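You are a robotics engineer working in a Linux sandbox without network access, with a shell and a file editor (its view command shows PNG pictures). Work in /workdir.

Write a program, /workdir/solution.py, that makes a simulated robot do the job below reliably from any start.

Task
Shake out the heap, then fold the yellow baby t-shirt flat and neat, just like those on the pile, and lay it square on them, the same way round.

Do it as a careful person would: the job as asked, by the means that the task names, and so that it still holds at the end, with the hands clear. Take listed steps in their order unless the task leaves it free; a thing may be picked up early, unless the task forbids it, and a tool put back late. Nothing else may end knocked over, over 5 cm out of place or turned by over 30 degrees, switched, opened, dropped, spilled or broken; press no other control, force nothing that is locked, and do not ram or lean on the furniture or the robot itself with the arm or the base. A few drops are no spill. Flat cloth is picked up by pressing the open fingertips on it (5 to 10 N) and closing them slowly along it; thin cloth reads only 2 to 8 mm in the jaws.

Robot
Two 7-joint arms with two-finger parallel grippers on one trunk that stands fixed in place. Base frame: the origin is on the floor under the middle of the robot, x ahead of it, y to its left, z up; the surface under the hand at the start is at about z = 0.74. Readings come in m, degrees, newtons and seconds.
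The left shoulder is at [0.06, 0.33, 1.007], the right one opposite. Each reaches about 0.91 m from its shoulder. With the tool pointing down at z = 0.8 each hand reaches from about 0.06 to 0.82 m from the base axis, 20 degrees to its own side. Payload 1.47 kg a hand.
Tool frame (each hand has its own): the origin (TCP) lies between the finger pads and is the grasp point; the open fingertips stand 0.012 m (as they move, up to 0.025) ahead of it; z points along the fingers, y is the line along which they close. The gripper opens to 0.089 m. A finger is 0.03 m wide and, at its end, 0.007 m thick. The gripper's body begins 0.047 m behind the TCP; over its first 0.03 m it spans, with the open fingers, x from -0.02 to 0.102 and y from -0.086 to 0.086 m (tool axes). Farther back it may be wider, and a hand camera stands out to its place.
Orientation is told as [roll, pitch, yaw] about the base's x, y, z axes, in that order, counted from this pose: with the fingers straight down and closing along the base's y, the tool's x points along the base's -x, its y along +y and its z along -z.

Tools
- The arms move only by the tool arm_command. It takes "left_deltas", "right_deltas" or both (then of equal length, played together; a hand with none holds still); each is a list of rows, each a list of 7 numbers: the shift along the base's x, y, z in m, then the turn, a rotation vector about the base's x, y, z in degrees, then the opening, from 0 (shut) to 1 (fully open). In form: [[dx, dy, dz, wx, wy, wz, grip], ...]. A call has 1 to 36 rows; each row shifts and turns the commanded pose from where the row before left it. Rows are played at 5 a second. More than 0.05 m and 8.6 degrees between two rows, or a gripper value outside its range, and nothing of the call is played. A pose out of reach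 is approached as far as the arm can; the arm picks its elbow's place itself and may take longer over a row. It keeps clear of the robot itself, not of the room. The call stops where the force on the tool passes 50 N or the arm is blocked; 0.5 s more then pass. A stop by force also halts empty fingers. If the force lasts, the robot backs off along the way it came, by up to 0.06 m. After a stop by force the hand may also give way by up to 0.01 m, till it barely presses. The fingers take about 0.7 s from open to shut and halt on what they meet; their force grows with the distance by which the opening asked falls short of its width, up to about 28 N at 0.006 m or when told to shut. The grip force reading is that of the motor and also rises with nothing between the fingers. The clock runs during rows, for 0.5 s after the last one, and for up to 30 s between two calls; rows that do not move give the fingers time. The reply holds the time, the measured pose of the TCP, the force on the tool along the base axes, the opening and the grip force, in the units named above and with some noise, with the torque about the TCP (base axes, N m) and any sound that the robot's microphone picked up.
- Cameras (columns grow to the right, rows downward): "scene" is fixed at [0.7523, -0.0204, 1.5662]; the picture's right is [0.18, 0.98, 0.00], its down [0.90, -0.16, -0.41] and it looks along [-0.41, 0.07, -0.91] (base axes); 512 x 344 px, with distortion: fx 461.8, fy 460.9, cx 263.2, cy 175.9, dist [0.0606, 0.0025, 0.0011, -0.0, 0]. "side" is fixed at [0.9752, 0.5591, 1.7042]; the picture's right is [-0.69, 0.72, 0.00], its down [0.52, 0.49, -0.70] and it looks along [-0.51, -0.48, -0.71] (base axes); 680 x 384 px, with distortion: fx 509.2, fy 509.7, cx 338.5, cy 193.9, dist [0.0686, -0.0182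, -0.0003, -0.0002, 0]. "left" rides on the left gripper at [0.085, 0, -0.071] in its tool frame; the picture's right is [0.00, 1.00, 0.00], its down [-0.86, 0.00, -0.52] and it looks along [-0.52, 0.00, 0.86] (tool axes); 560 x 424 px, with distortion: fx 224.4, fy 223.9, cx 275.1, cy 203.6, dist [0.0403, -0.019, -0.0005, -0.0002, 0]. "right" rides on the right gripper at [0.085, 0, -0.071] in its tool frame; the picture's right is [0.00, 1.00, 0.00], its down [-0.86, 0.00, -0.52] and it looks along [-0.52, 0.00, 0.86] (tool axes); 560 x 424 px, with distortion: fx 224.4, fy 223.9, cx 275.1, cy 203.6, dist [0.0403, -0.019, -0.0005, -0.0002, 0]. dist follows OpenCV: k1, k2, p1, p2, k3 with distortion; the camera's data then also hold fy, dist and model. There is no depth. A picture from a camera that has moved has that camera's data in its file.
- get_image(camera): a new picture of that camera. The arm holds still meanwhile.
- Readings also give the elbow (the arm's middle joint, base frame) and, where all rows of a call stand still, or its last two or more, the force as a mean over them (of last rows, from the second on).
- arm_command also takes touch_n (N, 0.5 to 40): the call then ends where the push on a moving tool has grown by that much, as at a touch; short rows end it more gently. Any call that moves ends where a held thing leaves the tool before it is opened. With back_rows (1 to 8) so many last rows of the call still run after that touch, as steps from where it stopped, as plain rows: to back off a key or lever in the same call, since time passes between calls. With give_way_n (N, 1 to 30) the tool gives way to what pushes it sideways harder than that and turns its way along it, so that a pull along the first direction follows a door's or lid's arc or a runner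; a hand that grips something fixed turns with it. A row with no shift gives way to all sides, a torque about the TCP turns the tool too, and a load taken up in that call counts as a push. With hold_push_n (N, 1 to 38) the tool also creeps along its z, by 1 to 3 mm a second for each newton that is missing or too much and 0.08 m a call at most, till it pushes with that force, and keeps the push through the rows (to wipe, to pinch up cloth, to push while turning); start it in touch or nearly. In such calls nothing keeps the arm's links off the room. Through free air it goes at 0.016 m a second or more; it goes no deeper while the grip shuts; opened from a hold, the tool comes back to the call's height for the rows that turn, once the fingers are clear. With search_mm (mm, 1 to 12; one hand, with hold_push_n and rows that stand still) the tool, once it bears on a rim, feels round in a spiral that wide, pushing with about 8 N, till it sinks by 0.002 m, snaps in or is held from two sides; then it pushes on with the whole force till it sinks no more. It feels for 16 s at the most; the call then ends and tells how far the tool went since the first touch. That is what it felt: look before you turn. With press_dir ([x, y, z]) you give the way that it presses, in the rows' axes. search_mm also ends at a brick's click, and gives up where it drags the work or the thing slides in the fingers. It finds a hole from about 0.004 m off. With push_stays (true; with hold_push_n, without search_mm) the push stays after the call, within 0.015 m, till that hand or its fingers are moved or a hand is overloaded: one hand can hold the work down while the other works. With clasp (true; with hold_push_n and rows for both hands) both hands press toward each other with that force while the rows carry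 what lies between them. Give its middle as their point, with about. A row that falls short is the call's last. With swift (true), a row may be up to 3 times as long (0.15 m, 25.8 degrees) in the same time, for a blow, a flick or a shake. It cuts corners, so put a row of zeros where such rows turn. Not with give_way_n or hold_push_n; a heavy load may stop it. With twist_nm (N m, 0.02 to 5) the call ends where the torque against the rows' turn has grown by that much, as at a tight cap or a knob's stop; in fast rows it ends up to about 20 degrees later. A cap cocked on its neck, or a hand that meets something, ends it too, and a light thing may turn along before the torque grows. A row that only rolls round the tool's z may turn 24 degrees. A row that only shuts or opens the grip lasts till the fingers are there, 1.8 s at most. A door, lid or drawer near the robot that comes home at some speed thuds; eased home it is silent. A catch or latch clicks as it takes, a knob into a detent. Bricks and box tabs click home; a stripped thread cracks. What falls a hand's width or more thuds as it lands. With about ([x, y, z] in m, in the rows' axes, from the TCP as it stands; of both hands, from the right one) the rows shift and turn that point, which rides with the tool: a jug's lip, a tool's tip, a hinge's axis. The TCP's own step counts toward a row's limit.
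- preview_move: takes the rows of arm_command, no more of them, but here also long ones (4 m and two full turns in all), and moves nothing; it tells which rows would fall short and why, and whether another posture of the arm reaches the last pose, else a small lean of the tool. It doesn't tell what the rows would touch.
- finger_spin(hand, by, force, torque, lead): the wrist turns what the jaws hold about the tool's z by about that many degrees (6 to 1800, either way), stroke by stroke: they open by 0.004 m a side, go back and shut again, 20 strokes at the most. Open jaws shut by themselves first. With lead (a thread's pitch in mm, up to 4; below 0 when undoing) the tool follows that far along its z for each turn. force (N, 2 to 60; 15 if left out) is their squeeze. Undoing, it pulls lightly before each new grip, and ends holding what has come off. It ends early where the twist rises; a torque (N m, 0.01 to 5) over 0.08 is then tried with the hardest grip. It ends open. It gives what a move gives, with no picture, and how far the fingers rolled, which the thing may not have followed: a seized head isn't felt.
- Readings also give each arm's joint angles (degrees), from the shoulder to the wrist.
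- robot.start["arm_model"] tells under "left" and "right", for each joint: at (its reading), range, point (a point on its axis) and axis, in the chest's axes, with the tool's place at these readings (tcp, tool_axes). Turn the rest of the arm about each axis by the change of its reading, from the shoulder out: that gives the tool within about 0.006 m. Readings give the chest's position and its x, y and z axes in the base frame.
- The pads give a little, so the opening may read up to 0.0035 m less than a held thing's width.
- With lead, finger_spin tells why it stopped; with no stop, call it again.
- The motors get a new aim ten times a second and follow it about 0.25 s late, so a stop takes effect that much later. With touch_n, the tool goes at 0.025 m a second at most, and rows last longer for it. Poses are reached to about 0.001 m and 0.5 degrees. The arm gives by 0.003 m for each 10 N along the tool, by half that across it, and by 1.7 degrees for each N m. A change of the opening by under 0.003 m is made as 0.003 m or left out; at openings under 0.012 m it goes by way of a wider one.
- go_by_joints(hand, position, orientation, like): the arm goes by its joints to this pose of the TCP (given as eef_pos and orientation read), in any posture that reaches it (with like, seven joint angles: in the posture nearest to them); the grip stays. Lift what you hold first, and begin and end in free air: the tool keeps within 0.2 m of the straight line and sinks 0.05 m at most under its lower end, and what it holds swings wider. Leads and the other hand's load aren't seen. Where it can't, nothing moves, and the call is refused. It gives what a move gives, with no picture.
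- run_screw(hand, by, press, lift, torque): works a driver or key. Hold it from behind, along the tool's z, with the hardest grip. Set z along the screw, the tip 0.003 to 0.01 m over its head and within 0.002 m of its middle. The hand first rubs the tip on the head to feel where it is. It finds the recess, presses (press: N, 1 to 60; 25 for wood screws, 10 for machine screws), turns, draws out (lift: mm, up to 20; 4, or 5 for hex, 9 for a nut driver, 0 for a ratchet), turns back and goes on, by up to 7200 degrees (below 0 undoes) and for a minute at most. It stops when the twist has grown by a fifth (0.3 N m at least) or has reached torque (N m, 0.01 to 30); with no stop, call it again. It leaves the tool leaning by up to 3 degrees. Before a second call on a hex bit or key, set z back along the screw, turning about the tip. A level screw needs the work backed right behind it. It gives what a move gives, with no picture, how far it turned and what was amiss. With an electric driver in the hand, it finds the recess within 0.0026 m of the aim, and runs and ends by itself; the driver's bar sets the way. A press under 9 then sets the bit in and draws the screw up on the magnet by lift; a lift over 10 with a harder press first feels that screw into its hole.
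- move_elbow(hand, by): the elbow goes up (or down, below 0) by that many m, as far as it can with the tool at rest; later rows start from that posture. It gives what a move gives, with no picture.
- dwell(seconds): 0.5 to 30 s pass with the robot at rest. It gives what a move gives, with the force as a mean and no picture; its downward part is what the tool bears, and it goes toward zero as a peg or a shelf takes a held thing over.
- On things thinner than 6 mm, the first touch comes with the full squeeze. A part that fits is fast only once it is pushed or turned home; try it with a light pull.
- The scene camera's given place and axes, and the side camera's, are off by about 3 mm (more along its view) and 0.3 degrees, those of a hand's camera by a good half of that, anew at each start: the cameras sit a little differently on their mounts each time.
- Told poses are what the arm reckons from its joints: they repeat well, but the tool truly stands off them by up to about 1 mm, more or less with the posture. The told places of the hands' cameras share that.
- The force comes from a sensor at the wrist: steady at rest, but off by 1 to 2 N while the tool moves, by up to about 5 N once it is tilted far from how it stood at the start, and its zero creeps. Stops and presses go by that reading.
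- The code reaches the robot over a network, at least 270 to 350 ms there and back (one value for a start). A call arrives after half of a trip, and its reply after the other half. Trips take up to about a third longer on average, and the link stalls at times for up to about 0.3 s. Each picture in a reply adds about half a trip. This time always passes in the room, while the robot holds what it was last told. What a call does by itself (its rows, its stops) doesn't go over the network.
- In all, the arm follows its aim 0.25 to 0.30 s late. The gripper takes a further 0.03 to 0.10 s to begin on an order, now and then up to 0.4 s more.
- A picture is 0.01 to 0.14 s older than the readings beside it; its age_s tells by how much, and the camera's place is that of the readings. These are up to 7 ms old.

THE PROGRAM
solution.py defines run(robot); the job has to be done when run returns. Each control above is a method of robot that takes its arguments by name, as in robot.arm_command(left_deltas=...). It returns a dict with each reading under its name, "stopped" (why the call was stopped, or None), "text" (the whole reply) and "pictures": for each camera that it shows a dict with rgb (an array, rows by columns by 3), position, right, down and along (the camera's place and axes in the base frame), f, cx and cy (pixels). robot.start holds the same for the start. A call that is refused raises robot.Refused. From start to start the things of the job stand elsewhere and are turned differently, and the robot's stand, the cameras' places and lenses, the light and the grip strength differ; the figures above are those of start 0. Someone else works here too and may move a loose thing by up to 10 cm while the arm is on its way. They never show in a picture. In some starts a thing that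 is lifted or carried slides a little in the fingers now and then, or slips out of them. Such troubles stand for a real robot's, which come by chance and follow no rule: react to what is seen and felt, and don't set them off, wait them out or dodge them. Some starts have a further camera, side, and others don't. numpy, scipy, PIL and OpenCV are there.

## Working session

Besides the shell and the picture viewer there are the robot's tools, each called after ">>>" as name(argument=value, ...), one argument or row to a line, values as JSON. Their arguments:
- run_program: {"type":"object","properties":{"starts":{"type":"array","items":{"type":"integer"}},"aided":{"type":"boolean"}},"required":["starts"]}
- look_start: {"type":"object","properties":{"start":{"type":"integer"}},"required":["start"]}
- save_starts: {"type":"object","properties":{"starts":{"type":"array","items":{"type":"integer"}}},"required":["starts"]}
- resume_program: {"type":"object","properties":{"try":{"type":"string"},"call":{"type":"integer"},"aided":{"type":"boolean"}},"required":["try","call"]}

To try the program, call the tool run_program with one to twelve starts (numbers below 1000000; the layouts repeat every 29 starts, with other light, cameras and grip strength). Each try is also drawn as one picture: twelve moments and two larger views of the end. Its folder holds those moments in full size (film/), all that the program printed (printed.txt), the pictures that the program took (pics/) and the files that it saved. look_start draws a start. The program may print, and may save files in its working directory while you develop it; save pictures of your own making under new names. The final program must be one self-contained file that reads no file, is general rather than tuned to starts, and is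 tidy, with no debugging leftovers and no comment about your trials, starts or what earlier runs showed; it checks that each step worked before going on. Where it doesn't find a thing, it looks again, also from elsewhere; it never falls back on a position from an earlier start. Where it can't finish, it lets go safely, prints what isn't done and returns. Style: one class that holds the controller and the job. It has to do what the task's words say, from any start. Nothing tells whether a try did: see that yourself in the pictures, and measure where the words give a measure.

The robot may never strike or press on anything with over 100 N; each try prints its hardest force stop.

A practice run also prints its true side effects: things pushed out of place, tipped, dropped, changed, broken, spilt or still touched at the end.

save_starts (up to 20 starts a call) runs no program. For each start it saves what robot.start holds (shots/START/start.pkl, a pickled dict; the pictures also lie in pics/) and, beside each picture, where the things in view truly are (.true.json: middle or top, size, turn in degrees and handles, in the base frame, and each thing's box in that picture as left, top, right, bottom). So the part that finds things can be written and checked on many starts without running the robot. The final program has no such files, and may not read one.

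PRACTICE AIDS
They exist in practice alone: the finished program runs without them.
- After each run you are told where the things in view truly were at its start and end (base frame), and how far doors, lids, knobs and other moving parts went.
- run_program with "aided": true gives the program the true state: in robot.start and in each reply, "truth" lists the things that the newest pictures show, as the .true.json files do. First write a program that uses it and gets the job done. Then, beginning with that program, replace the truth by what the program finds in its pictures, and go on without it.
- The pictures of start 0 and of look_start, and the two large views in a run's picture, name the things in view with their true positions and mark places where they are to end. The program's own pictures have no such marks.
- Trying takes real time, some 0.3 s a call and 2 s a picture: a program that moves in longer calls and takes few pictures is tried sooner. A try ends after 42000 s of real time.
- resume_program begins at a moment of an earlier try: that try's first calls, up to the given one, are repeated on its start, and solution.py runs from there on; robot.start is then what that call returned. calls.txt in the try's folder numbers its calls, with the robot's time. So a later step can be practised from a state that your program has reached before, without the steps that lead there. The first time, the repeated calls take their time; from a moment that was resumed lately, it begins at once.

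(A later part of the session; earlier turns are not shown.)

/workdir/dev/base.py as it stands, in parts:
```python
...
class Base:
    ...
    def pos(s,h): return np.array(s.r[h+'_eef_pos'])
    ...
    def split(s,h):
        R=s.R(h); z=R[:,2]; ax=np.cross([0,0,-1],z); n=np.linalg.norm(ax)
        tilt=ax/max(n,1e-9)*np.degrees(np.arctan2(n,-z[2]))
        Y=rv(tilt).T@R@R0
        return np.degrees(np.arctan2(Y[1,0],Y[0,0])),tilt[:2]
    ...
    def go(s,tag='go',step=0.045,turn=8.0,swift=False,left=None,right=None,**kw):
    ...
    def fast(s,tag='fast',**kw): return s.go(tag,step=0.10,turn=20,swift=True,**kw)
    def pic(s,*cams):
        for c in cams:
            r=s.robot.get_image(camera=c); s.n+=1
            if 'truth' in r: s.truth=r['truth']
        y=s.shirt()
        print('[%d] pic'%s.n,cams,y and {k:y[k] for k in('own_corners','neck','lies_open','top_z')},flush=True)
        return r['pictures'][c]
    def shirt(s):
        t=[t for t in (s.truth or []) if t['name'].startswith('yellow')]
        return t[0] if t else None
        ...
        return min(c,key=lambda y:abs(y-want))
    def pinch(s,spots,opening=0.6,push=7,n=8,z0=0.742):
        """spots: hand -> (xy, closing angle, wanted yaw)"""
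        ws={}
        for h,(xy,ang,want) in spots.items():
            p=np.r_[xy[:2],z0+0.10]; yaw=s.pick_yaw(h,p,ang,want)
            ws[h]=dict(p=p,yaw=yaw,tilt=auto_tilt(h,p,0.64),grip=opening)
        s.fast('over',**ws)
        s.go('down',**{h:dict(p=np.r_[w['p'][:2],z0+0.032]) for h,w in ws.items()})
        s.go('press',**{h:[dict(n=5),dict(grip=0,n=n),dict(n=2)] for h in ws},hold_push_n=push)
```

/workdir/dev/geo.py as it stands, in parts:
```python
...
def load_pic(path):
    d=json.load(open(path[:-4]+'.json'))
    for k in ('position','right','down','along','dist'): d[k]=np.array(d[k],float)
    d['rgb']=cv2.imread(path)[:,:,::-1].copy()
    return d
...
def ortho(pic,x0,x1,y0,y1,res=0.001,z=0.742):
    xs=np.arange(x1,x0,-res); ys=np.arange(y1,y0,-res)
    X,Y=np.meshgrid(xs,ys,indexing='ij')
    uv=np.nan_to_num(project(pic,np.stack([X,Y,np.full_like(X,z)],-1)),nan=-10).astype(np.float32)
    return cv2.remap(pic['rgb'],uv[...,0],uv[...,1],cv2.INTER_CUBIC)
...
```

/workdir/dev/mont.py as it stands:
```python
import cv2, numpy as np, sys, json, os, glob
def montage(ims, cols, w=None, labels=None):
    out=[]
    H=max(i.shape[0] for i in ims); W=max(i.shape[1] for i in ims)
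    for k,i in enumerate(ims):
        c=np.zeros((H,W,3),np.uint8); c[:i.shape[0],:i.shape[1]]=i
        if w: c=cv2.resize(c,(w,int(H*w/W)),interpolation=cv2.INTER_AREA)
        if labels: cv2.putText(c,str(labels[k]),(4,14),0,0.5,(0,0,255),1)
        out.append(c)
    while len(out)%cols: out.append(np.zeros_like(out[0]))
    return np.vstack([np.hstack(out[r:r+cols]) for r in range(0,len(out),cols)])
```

```bash
cd /workdir; cat > dev/show.py <<'E'
import sys; sys.path.insert(0,'/workdir/dev')
from mont import *
# show.py run cols width pattern...
run=sys.argv[1]; cols=int(sys.argv[2]); w=int(sys.argv[3])
fs=[]
for r in run.split(','):
  for d in sorted(glob.glob(f'/workdir/runs/{r}')):
    for pat in sys.argv[4:] or ['pics/*']:
        fs+=[f for f in sorted(glob.glob(f'{d}/{pat}')) if f[-4:] in('.png','.jpg') and '/000_' not in f]
cv2.imwrite('/workdir/viz/a.jpg',montage([cv2.imread(f) for f in fs],cols,w or None,[f.split('/')[3].split('start')[-1]+' '+os.path.basename(f)[:-4] for f in fs]),[1,88])
print(len(fs))
E
python3 dev/show.py '006_start0' 3 600; cp viz/a.jpg viz/b.jpg;  python3 dev/show.py '006_start1' 4 480; cp viz/a.jpg viz/c.jpg; python3 dev/show.py '006_start4' 4 480; ls -la --time-style=full-iso runs/006*/printed.txt runs/006*/solution.py
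```

```text
7
16
16
-rw-r--r-- 1 agent agent 2484 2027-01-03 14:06:03.703757476 +0000 runs/006_start0/printed.txt
-rw-r--r-- 1 agent agent 3014 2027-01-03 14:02:02.410371658 +0000 runs/006_start0/solution.py
-rw-r--r-- 1 agent agent 5410 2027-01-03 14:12:34.051739946 +0000 runs/006_start1/printed.txt
-rw-r--r-- 1 agent agent 3014 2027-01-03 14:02:02.983759058 +0000 runs/006_start1/solution.py
-rw-r--r-- 1 agent agent 5397 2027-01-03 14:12:26.199740298 +0000 runs/006_start4/printed.txt
-rw-r--r-- 1 agent agent 3014 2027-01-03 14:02:02.868007506 +0000 runs/006_start4/solution.py
```

View /workdir/viz/b.jpg

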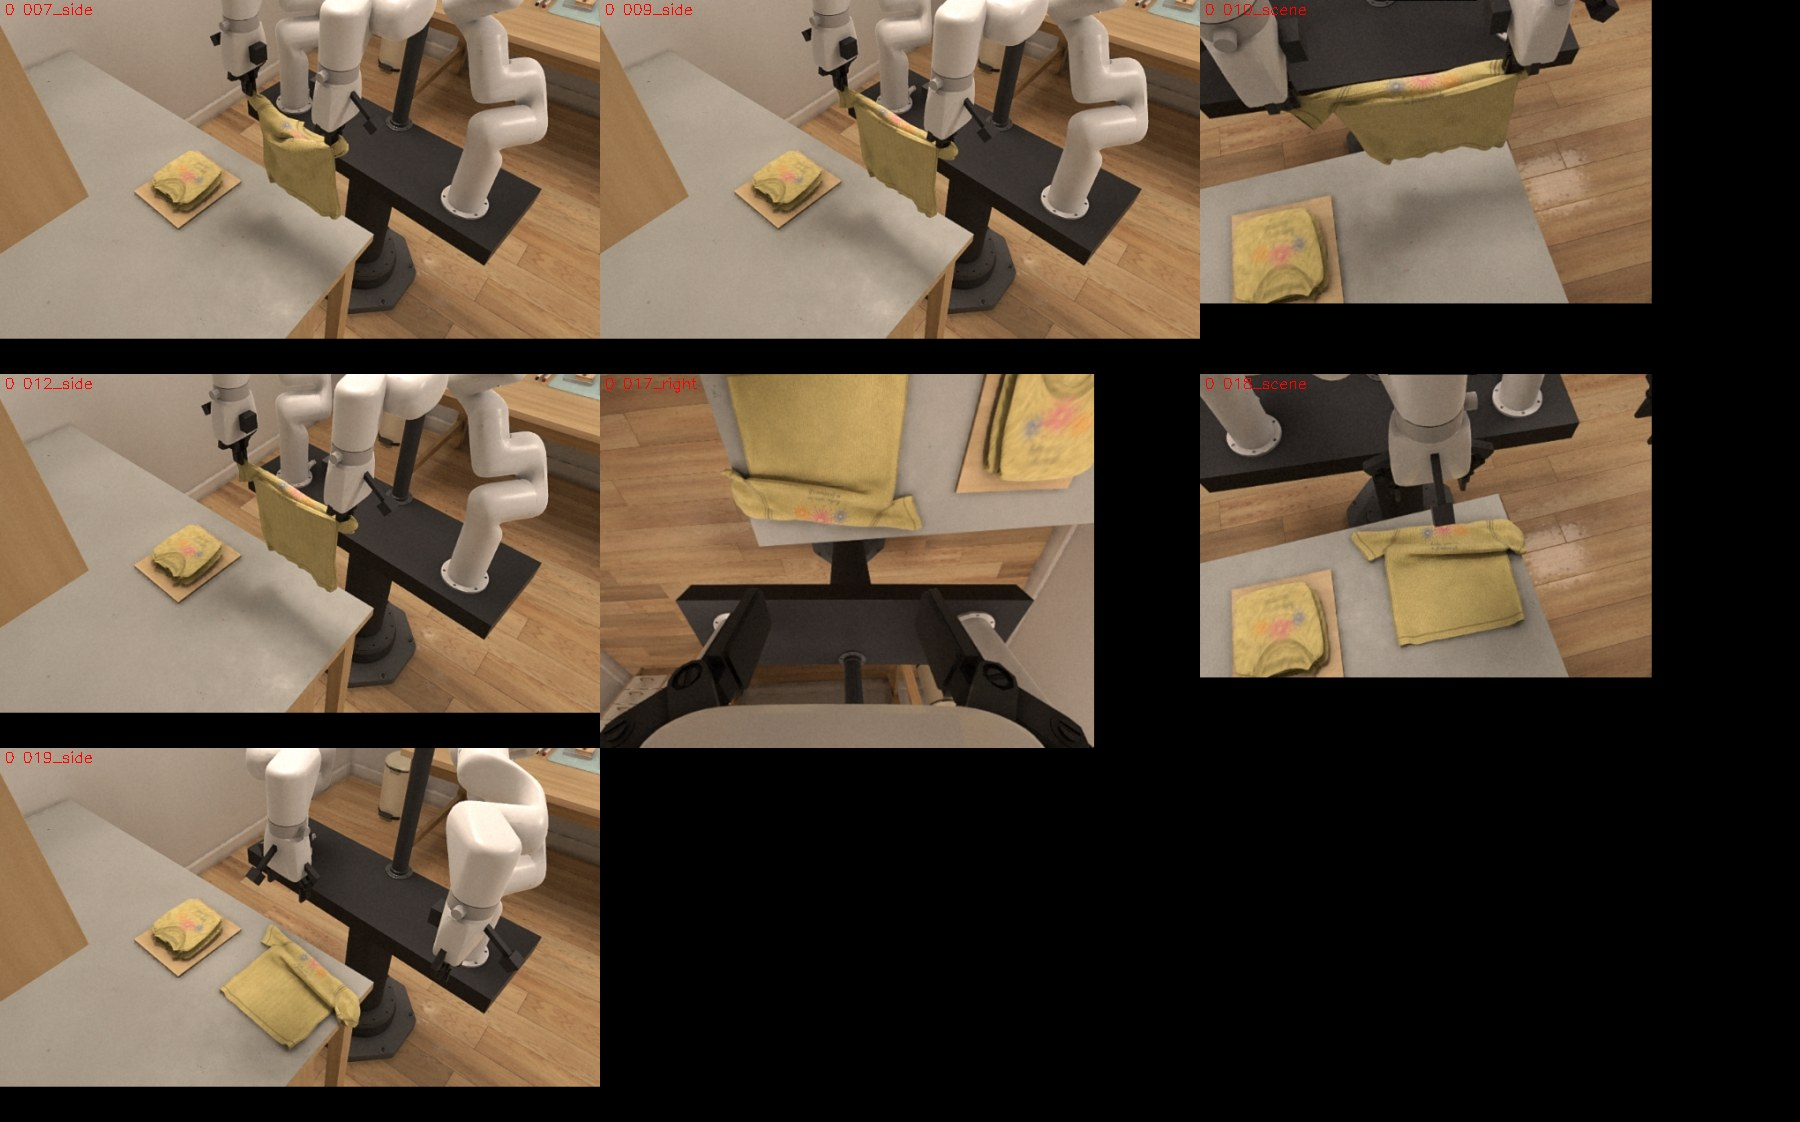

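View /workdir/viz/c.jpg

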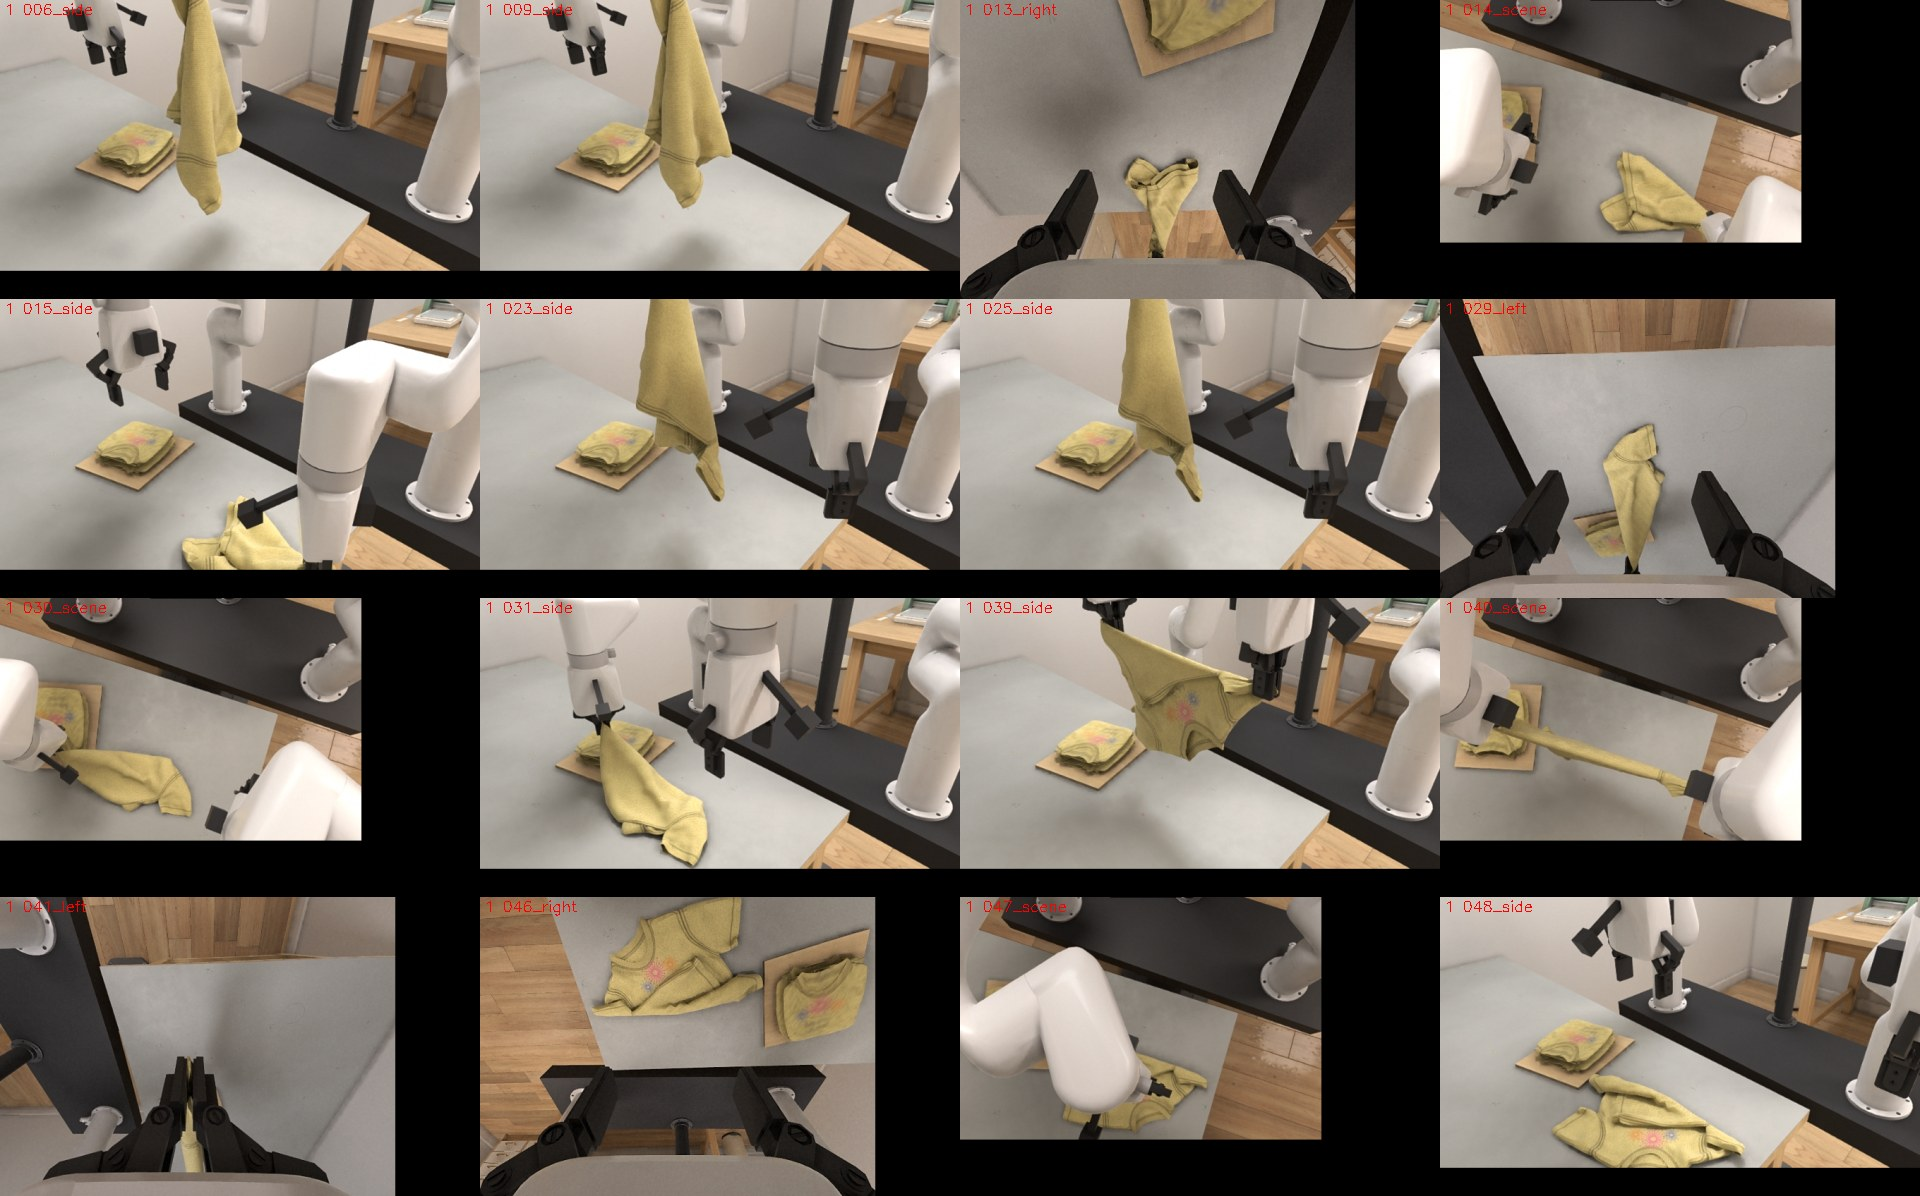

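View /workdir/viz/a.jpg

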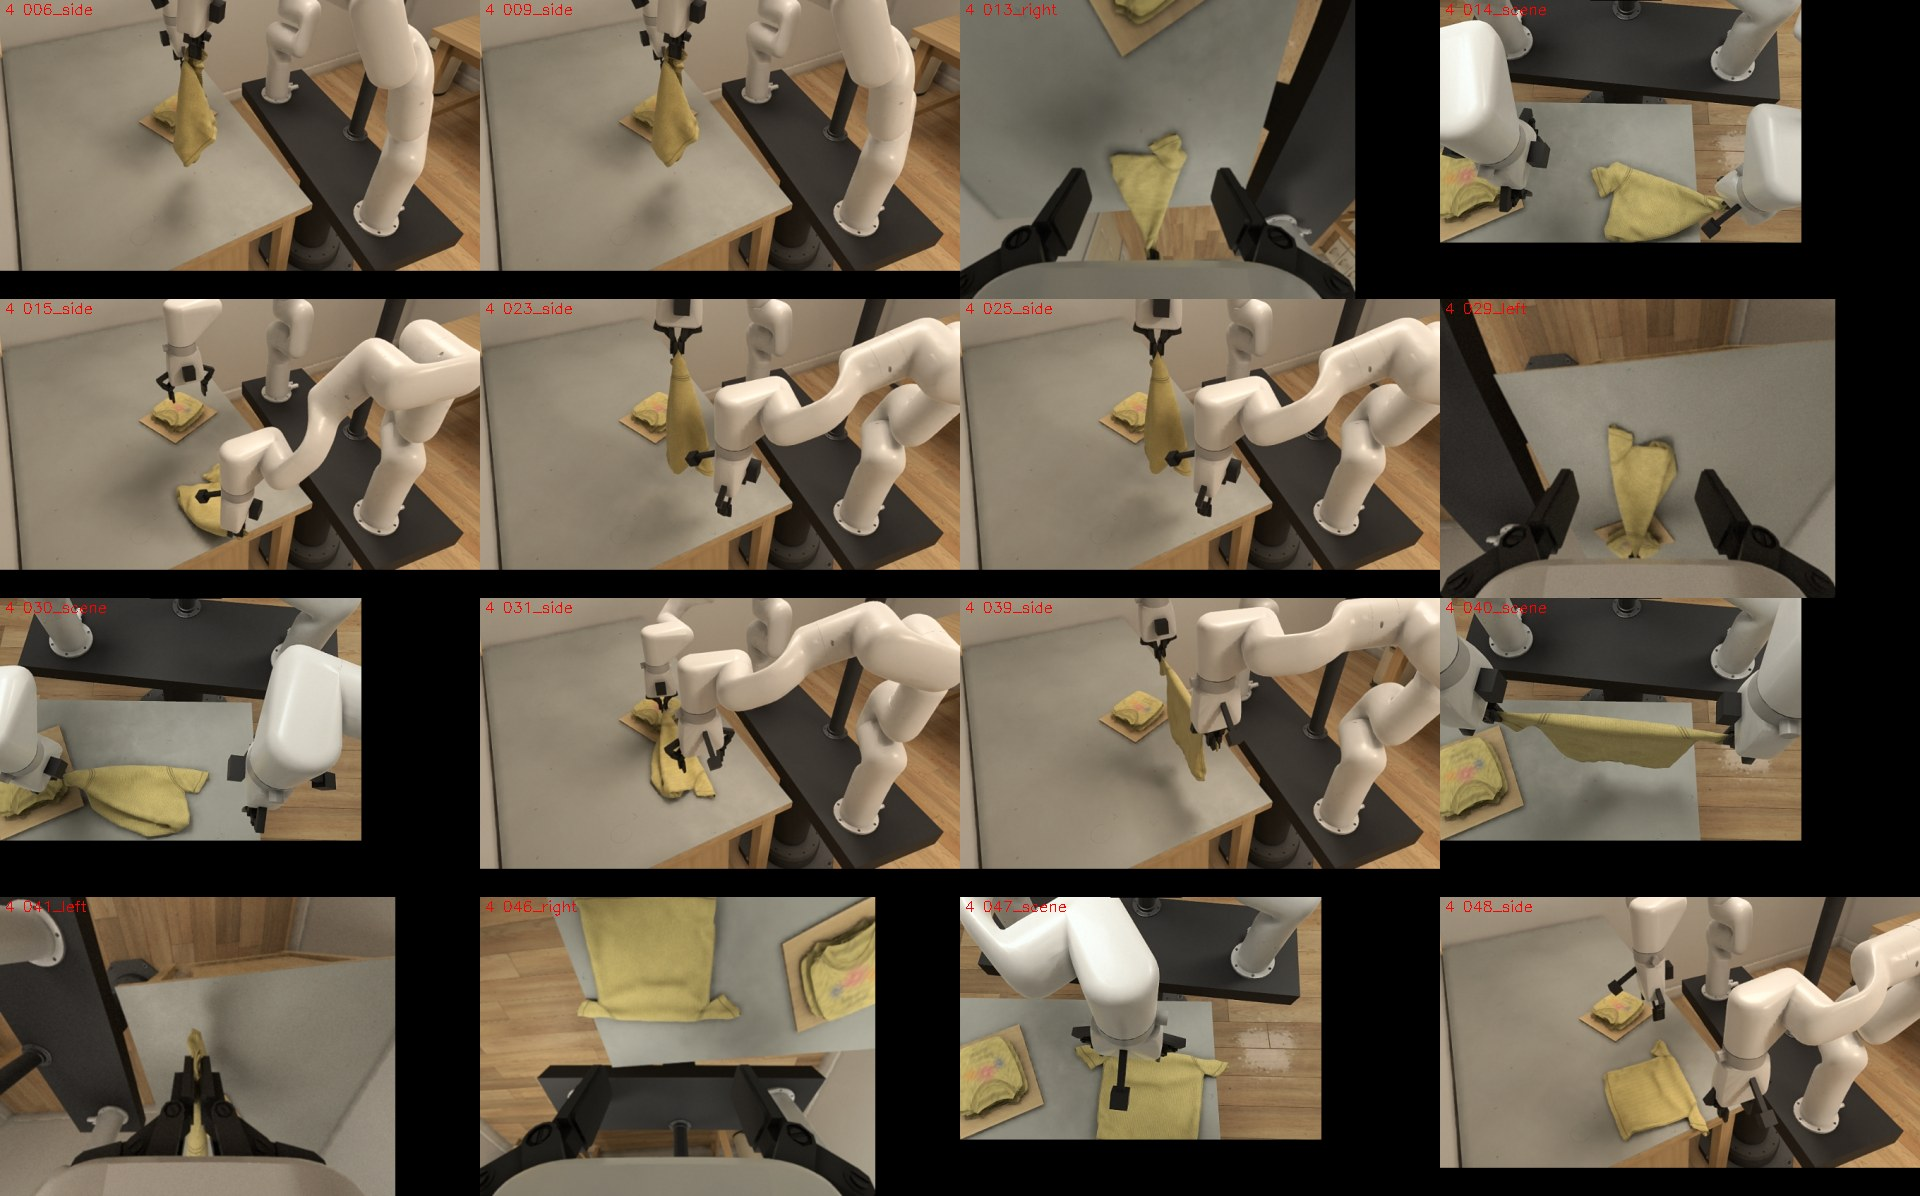

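```bash
cd /workdir; python3 - <<'E'
import re
s=open('dev/base.py').read()
s=s.replace("""        s.go('down',**{h:dict(p=np.r_[w['p'][:2],z0+0.032]) for h,w in ws.items()})
        s.go('press',**{h:[dict(n=5),dict(grip=0,n=n),dict(n=2)] for h in ws},hold_push_n=push)""",
"""        s.go('down',**{h:dict(p=np.r_[w['p'][:2],z0+0.029]) for h,w in ws.items()})
        s.go('press',**{h:[dict(n=4),dict(grip=0.17,n=n),dict(grip=0)] for h in ws},hold_push_n=push)""").replace("push=7,n=8","push=7,n=5")
open('dev/base.py','w').write(s)
E
cat > solution.py <<'E'
import sys; sys.path.insert(0,'/workdir/dev')
from base import *
def ang(v): return np.degrees(np.arctan2(v[1],v[0]))
def run(robot):
    print(robot.start.keys())
    b=Base(robot) if 'time' in robot.start else None
    if b is None:
        robot.start=robot.dwell(seconds=0.5); b=Base(robot)
    b.pic('scene')
    y=b.shirt(); c=np.array(y['centre']); oc=np.array(y['own_corners'])
    l,r=(oc[0],oc[1]) if oc[0][1]>oc[1][1] else (oc[1],oc[0])
    b.pinch({'left':(l[:2]+[-.018,-.015],0,270),'right':(r[:2]+[-.018,.015],0,-270)},opening=.55)
    b.pic('left','side')
    w=(l-r)[1]/2-.02; m=.02
    b.go('lift',left=[dict(d=[-.04,0,.12]),dict(p=[.42,m+w,1.12])],right=[dict(d=[-.04,0,.12]),dict(p=[.42,m-w,1.12])])
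    b.go('stretch',left=dict(d=[0,.05,0]),right=dict(d=[0,-.05,0]),touch_n=1.5)
    z=lambda d:dict(d=[0,0,d])
    sh=[z(.08),z(-.08)]*2
    b.go('shake',step=.15,swift=True,left=sh,right=sh)
    b.pic('side','left')
    w=(b.pos('left')-b.pos('right'))[1]/2-.003
    f=lambda sg:[dict(p=[.34,m+sg*w,1.08]),dict(p=[.40,m+sg*w,1.02]),dict(p=[.50,m+sg*w,.9]),dict(p=[.62,m+sg*w,.79]),dict(p=[.66,m+sg*w,.772])]
    b.go('lay',left=f(1),right=f(-1))
    b.pic('side')
    b.go('open',left=[dict(grip=.5,n=2),dict(d=[0,.02,.1])],right=[dict(grip=.5,n=2),dict(d=[0,-.02,.1])])
    b.fast(left=dict(p=[.4,.4,1.05]),right=dict(p=[.45,m,1.05],yaw=-180,grip=1,tilt=(0,-25)))
    b.pic('right','scene','side')
E
```

```text
(no output)
```

>>> resume_program(
  try="006_start4",
  call=36,
  aided=true,
)

```text
start 4: the program ran to its end; ended at 119 s after 18 calls; force stops 0; side effects: none; picture: runs/007_start4/film.png
truly, at the start (base frame, m): yellow baby t-shirt middle [0.447, 0.057, 0.762], its own corners (two of the hem, then the upper outer ends) [[0.469, 0.106, 0.742], [0.505, 0.05, 0.742], [0.48, 0.012, 0.741], [0.373, 0.129, 0.741]], the middle of its top edge [0.457, 0.029, 0.77], 28% lying open; folded baby t-shirt middle [0.48, -0.338, 0.779], turned -60.0 degrees; folded baby t-shirt middle [0.484, -0.325, 0.759], turned -62.0 degrees; display board middle [0.482, -0.331, 0.744], turned -61.0 degrees
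truly, at the end (base frame, m): yellow baby t-shirt middle [0.528, 0.004, 0.746], its own corners (two of the hem, then the upper outer ends) [[0.68, 0.147, 0.744], [0.689, -0.094, 0.742], [0.481, -0.147, 0.741], [0.462, 0.171, 0.741]], the middle of its top edge [0.373, -0.007, 0.742], 86% lying open; folded baby t-shirt middle [0.48, -0.338, 0.779], turned -60.0 degrees
] over wall 2 t 87.9  l [0.588, 0.191, 0.842] [270, 0, 0] F[-0.2, 0.0, 0.0] g0.0477 r [0.59, -0.024, 0.842] [-270, 0, 0] F[-0.1, 0.4, -0.2] g0.0488
[3] down wall 5 t 89.3  l [0.588, 0.191, 0.771] [270, 0, 0] F[0.0, -0.1, 0.0] g0.0477 r [0.59, -0.024, 0.771] [-270, 0, 0] F[0.0, -0.1, -0.1] g0.0488
[4] press wall 70 t 97.1  l [0.59, 0.19, 0.767] [270, 0, 0] F[-1.5, -0.2, 6.8] g0.0056 r [0.591, -0.022, 0.768] [-270, 0, 0] F[-1.1, 0.2, 7.2] g0.0072
[6] pic ('left', 'side') {'own_corners': [[0.591, 0.206, 0.746], [0.593, -0.034, 0.751], [0.389, -0.133, 0.746], [0.401, 0.251, 0.722]], 'neck': [0.44, 0.061, 0.742], 'lies_open': 0.69, 'top_z': 0.768}
[7] lift wall 104 t 101.8  l [0.42, 0.123, 1.115] [270, 0, 0] F[0.0, 0.1, 0.1] g0.0051 r [0.419, -0.084, 1.114] [-270, 0, 0] F[0.1, 0.2, 0.0] g0.0064
[8] stretch wall 114 t 103.6 stopped in row 1 (left hand): the force on the tool changed by as much as was asked; the commanded pose now lies on the row's line, as far along as the tool got l [0.419, 0.137, 1.115] [270, 0, 0] F[-0.1, -1.0, 0.4] g0.0051 r [0.419, -0.098, 1.115] [-270, 0, 0] F[0.1, 1.1, 0.0] g0.0045
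    ! stopped in row 1 (left hand): the force on the tool changed by as much as was asked; the commanded pose now lies on the row's line, as far along as the tool got
[9] shake wall 130 t 106.1  l [0.419, 0.136, 1.116] [270, 0, 0] F[0.3, -0.9, 0.0] g0.0051 r [0.419, -0.098, 1.116] [-270, 0, 0] F[0.3, 1.2, 0.0] g0.0045
[11] pic ('side', 'left') {'own_corners': [[0.42, 0.151, 1.095], [0.419, -0.108, 1.099], [0.438, -0.131, 0.849], [0.42, 0.161, 0.845]], 'neck': [0.413, 0.0, 0.8], 'lies_open': 0.14, 'top_z': 1.117}
[12] lay wall 161 t 110.7  l [0.659, 0.135, 0.771] [270, 0, 0] F[-0.2, -0.2, 0.2] g0.0051 r [0.66, -0.094, 0.772] [-270, 0, 0] F[0.1, 0.5, 0.3] g0.0045
[13] pic ('side',) {'own_corners': [[0.66, 0.15, 0.751], [0.661, -0.105, 0.756], [0.481, -0.147, 0.741], [0.462, 0.171, 0.742]], 'neck': [0.373, -0.007, 0.742], 'lies_open': 0.81, 'top_z': 0.774}
[14] open wall 177 t 114.6  l [0.66, 0.154, 0.871] [270, 0, 0] F[-0.1, 0.1, 0.6] g0.0445 r [0.66, -0.115, 0.87] [-270, 0, 0] F[0.0, 0.2, 0.4] g0.0445
[15] fast wall 179 t 117.4  l [0.401, 0.399, 1.051] [270, 0, 0] F[0.0, -0.3, 0.3] g0.0445 r [0.452, 0.019, 1.05] [-180, 0, -25] F[0.2, 0.7, 0.3] g0.0888
[18] pic ('right', 'scene', 'side') {'own_corners': [[0.68, 0.147, 0.744], [0.689, -0.094, 0.742], [0.481, -0.147, 0.741], [0.462, 0.171, 0.741]], 'neck': [0.373, -0.007, 0.742], 'lies_open': 0.86, 'top_z': 0.771}
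```

```bash
cd /workdir; python3 dev/show.py '007_start4' 3 640; cat runs/007_start4/calls.txt | tail -22
```

```text
9
33 77.2 s get_image
34 81.1 s arm_command
35 83.4 s arm_command
36 85.2 s arm_command
37 85.5 s get_image
38 87.9 s arm_command
39 89.3 s arm_command
40 97.1 s arm_command
41 97.5 s get_image
42 98.0 s get_image
43 101.8 s arm_command
44 103.6 s arm_command
45 106.1 s arm_command
46 106.4 s get_image
47 106.9 s get_image
48 110.7 s arm_command
49 111.0 s get_image
50 114.6 s arm_command
51 117.4 s arm_command
52 117.7 s get_image
53 118.2 s get_image
54 118.9 s get_image
```

View /workdir/viz/a.jpg

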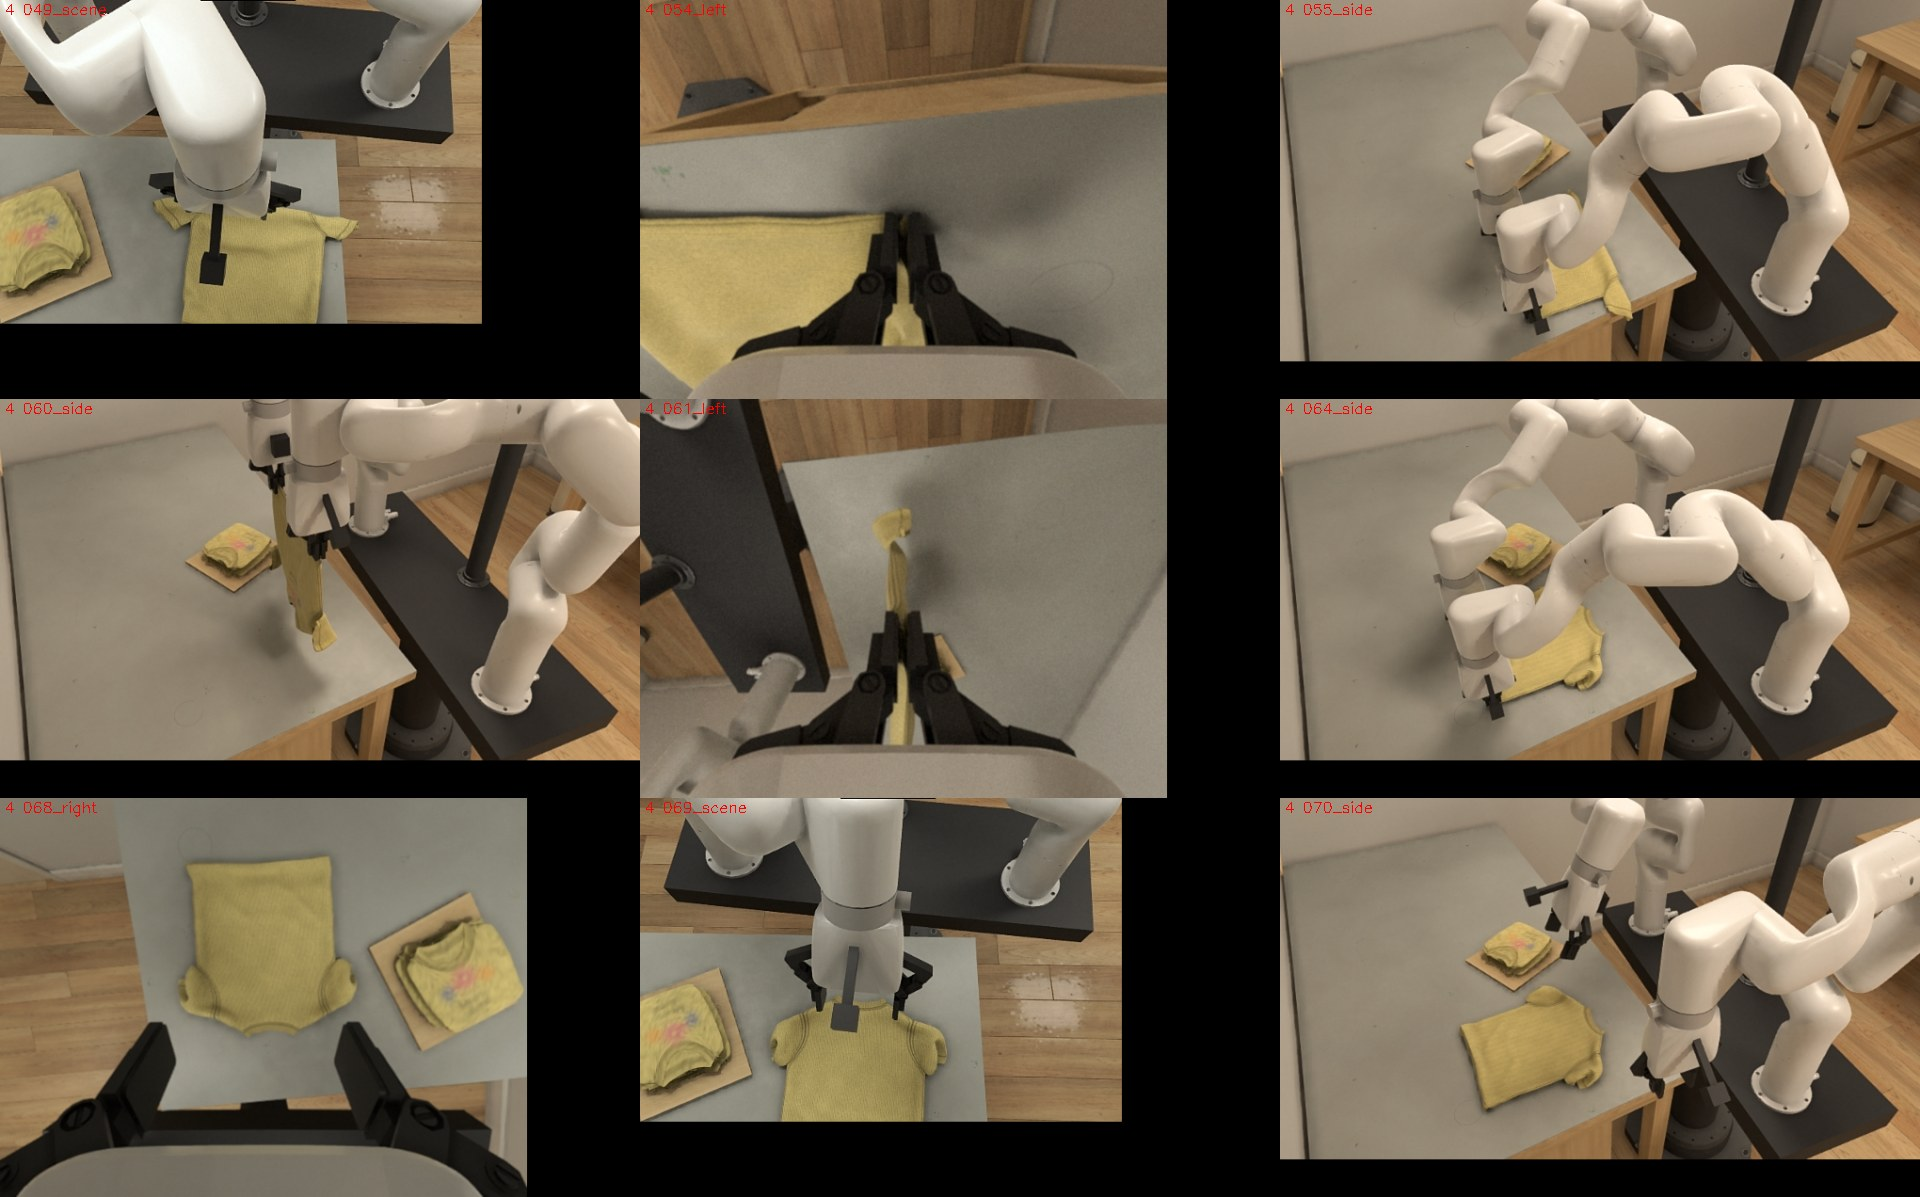

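```bash
cd /workdir; cat > dev/o.py <<'E'
import sys; sys.path.insert(0,'/workdir/dev')
from mont import *; from geo import *
def grid(im,x1,y1,res):
    im=im[:,:,::-1].copy()
    for x in np.arange(0,1,.05):
        for y in np.arange(-.7,.7,.05):
            c=(int(round((y1-y)/res)),int(round((x1-x)/res))); cv2.circle(im,c,1,(0,0,255),-1)
            if c[1]<60 and c[1]>=10: cv2.putText(im,'%.2f'%y,(c[0]-12,c[1]-3),0,.33,(0,0,0))
            if c[0]<60 and c[0]>=10: cv2.putText(im,'%.2f'%x,(c[0]-10,c[1]+10),0,.33,(200,0,0))
    return im
if __name__=='__main__':
    x0,x1,y0,y1,res,z=map(float,sys.argv[1].split(',')); cols=int(sys.argv[2])
    fs=[f for a in sys.argv[3:] for f in sorted(glob.glob('/workdir/runs/'+a))]
    cv2.imwrite('/workdir/viz/a.jpg',montage([grid(ortho(load_pic(f),x0,x1,y0,y1,res,z),x1,y1,res) for f in fs],cols,None,[f.split('/')[3]+' '+os.path.basename(f)[:-4] for f in fs]),[1,90])
E
python3 dev/o.py 0.3,0.75,-0.25,0.25,0.0006,0.744 2 '007_start4/pics/068_right.png' '006_start1/pics/046_right.png'; cp viz/a.jpg viz/b.jpg;  python3 dev/o.py 0.41,0.70,-0.42,-0.13,0.0004,0.785 2 '005_start0/pics/002_right.png' '006_start0/pics/017_right.png'
```

```text
(no output)
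```

View /workdir/viz/b.jpg

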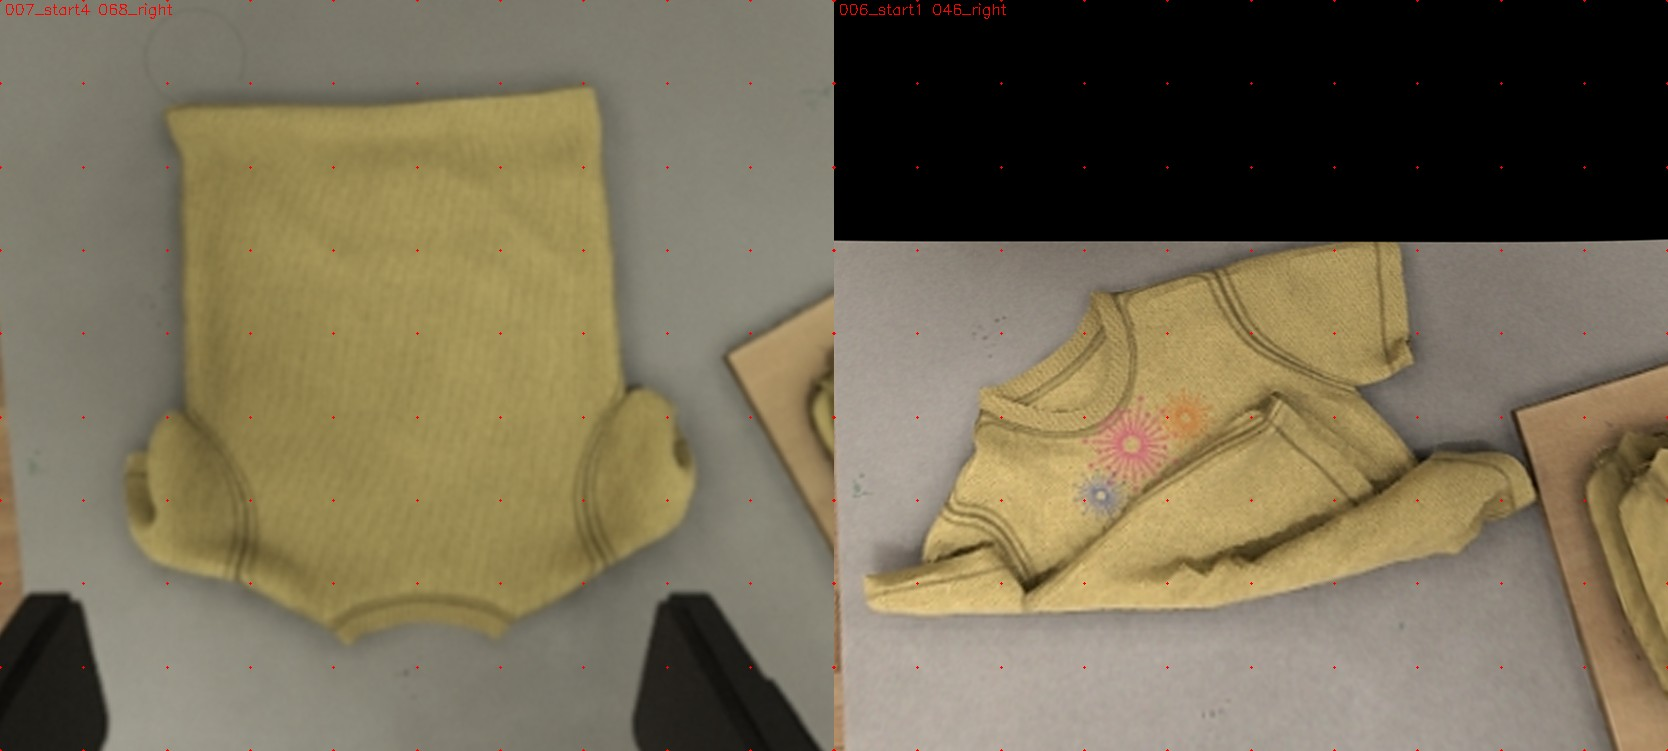

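View /workdir/viz/a.jpg

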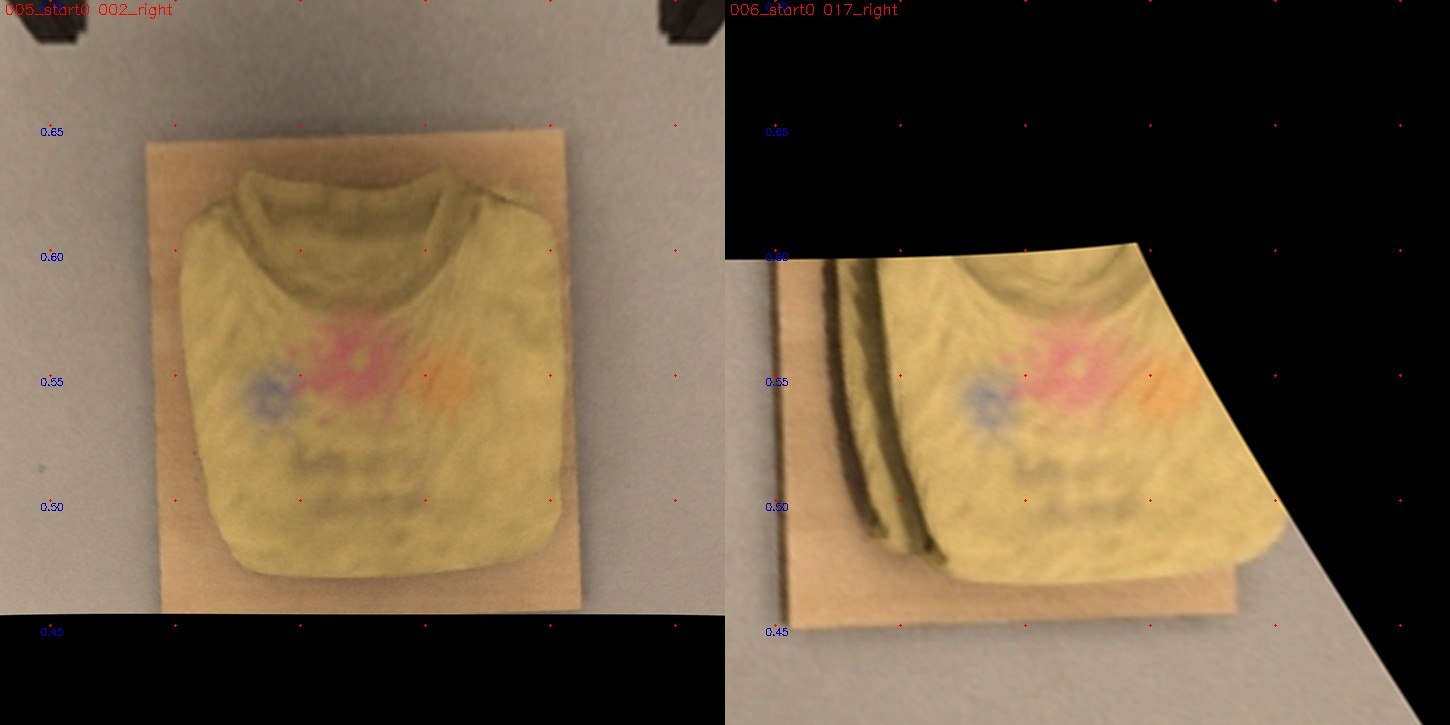

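```bash
cd /workdir; cat > dev/col.py <<'E'
import sys; sys.path.insert(0,'/workdir/dev')
from mont import *; from geo import *
def chroma(rgb):
    l=np.log(cv2.GaussianBlur(rgb.astype(np.float32),(0,0),0.8)+6)
    return l[...,0]-l[...,1], l[...,1]-l[...,2], l[...,1]
def ref(a,b,l):
    m=(abs(a)<.3)&(abs(b)<.27)&(l>np.log(70))
    c=np.array([np.median(a[m]),np.median(b[m])])
    for r in(.12,.06,.04):
        k=m&(np.hypot(a-c[0],b-c[1])<r); c=np.array([np.median(a[k]),np.median(b[k])])
    return c,np.median(l[k])
if __name__=='__main__':
    ims=[]
    for s in range(40):
        p=load_pic(f'/workdir/shots/{s}/pics/000_right.png')
        a,b,l=chroma(p['rgb'][:230]); c,L=ref(a,b,l); a-=c[0]; b-=c[1]
        H,_,_=np.histogram2d(b.ravel(),a.ravel(),bins=(220,180),range=((-.2,.9),(-.3,.6)))
        im=cv2.applyColorMap(np.clip(np.log1p(H)*50,0,255).astype(np.uint8),cv2.COLORMAP_JET)
        for v in np.arange(-.2,.9,.1):
            for u in np.arange(-.3,.6,.1): cv2.circle(im,(int(round((u+.3)*200)),int(round((v+.2)*200))),0,(255,255,255))
        ims.append(im); print(s,c.round(2),np.exp(L).round(),end=' | ')
    cv2.imwrite('/workdir/viz/a.jpg',montage(ims,10,None,list(range(40))),[1,92])
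E
python3 dev/col.py
```

```text
0 [0.1  0.12] 153.0 | 1 [0.05 0.07] 158.0 | 2 [0.06 0.1 ] 152.0 | 3 [0.08 0.09] 154.0 | 4 [0.02 0.11] 129.0 | 5 [0.01 0.04] 140.0 | 6 [0.07 0.1 ] 145.0 | 7 [0.02 0.06] 155.0 | 8 [0.03 0.02] 198.0 | 9 [0.   0.04] 141.0 | 10 [0.06 0.11] 184.0 | 11 [0.05 0.1 ] 167.0 | 12 [0.05 0.08] 153.0 | 13 [0.06 0.07] 168.0 | 14 [0.02 0.07] 164.0 | 15 [0.03 0.03] 183.0 | 16 [0.   0.01] 159.0 | 17 [0.07 0.08] 187.0 | 18 [-0.01  0.08] 197.0 | 19 [0.02 0.1 ] 202.0 | 20 [0.02 0.05] 176.0 | 21 [0.03 0.1 ] 157.0 | 22 [0.08 0.12] 158.0 | 23 [0.04 0.07] 167.0 | 24 [0.02 0.04] 148.0 | 25 [0.04 0.09] 180.0 | 26 [0.05 0.1 ] 183.0 | 27 [0.01 0.07] 163.0 | 28 [0.05 0.09] 162.0 | 29 [0.06 0.07] 182.0 | 30 [0.05 0.14] 155.0 | 31 [0.04 0.04] 160.0 | 32 [0.1 0.1] 145.0 | 33 [0.04 0.12] 155.0 | 34 [0.03 0.02] 150.0 | 35 [0.03 0.07] 175.0 | 36 [0.01 0.05] 168.0 | 37 [0.04 0.08] 167.0 | 38 [0.01 0.06] 174.0 | 39 [-0.08  0.04] 154.0 | 
```

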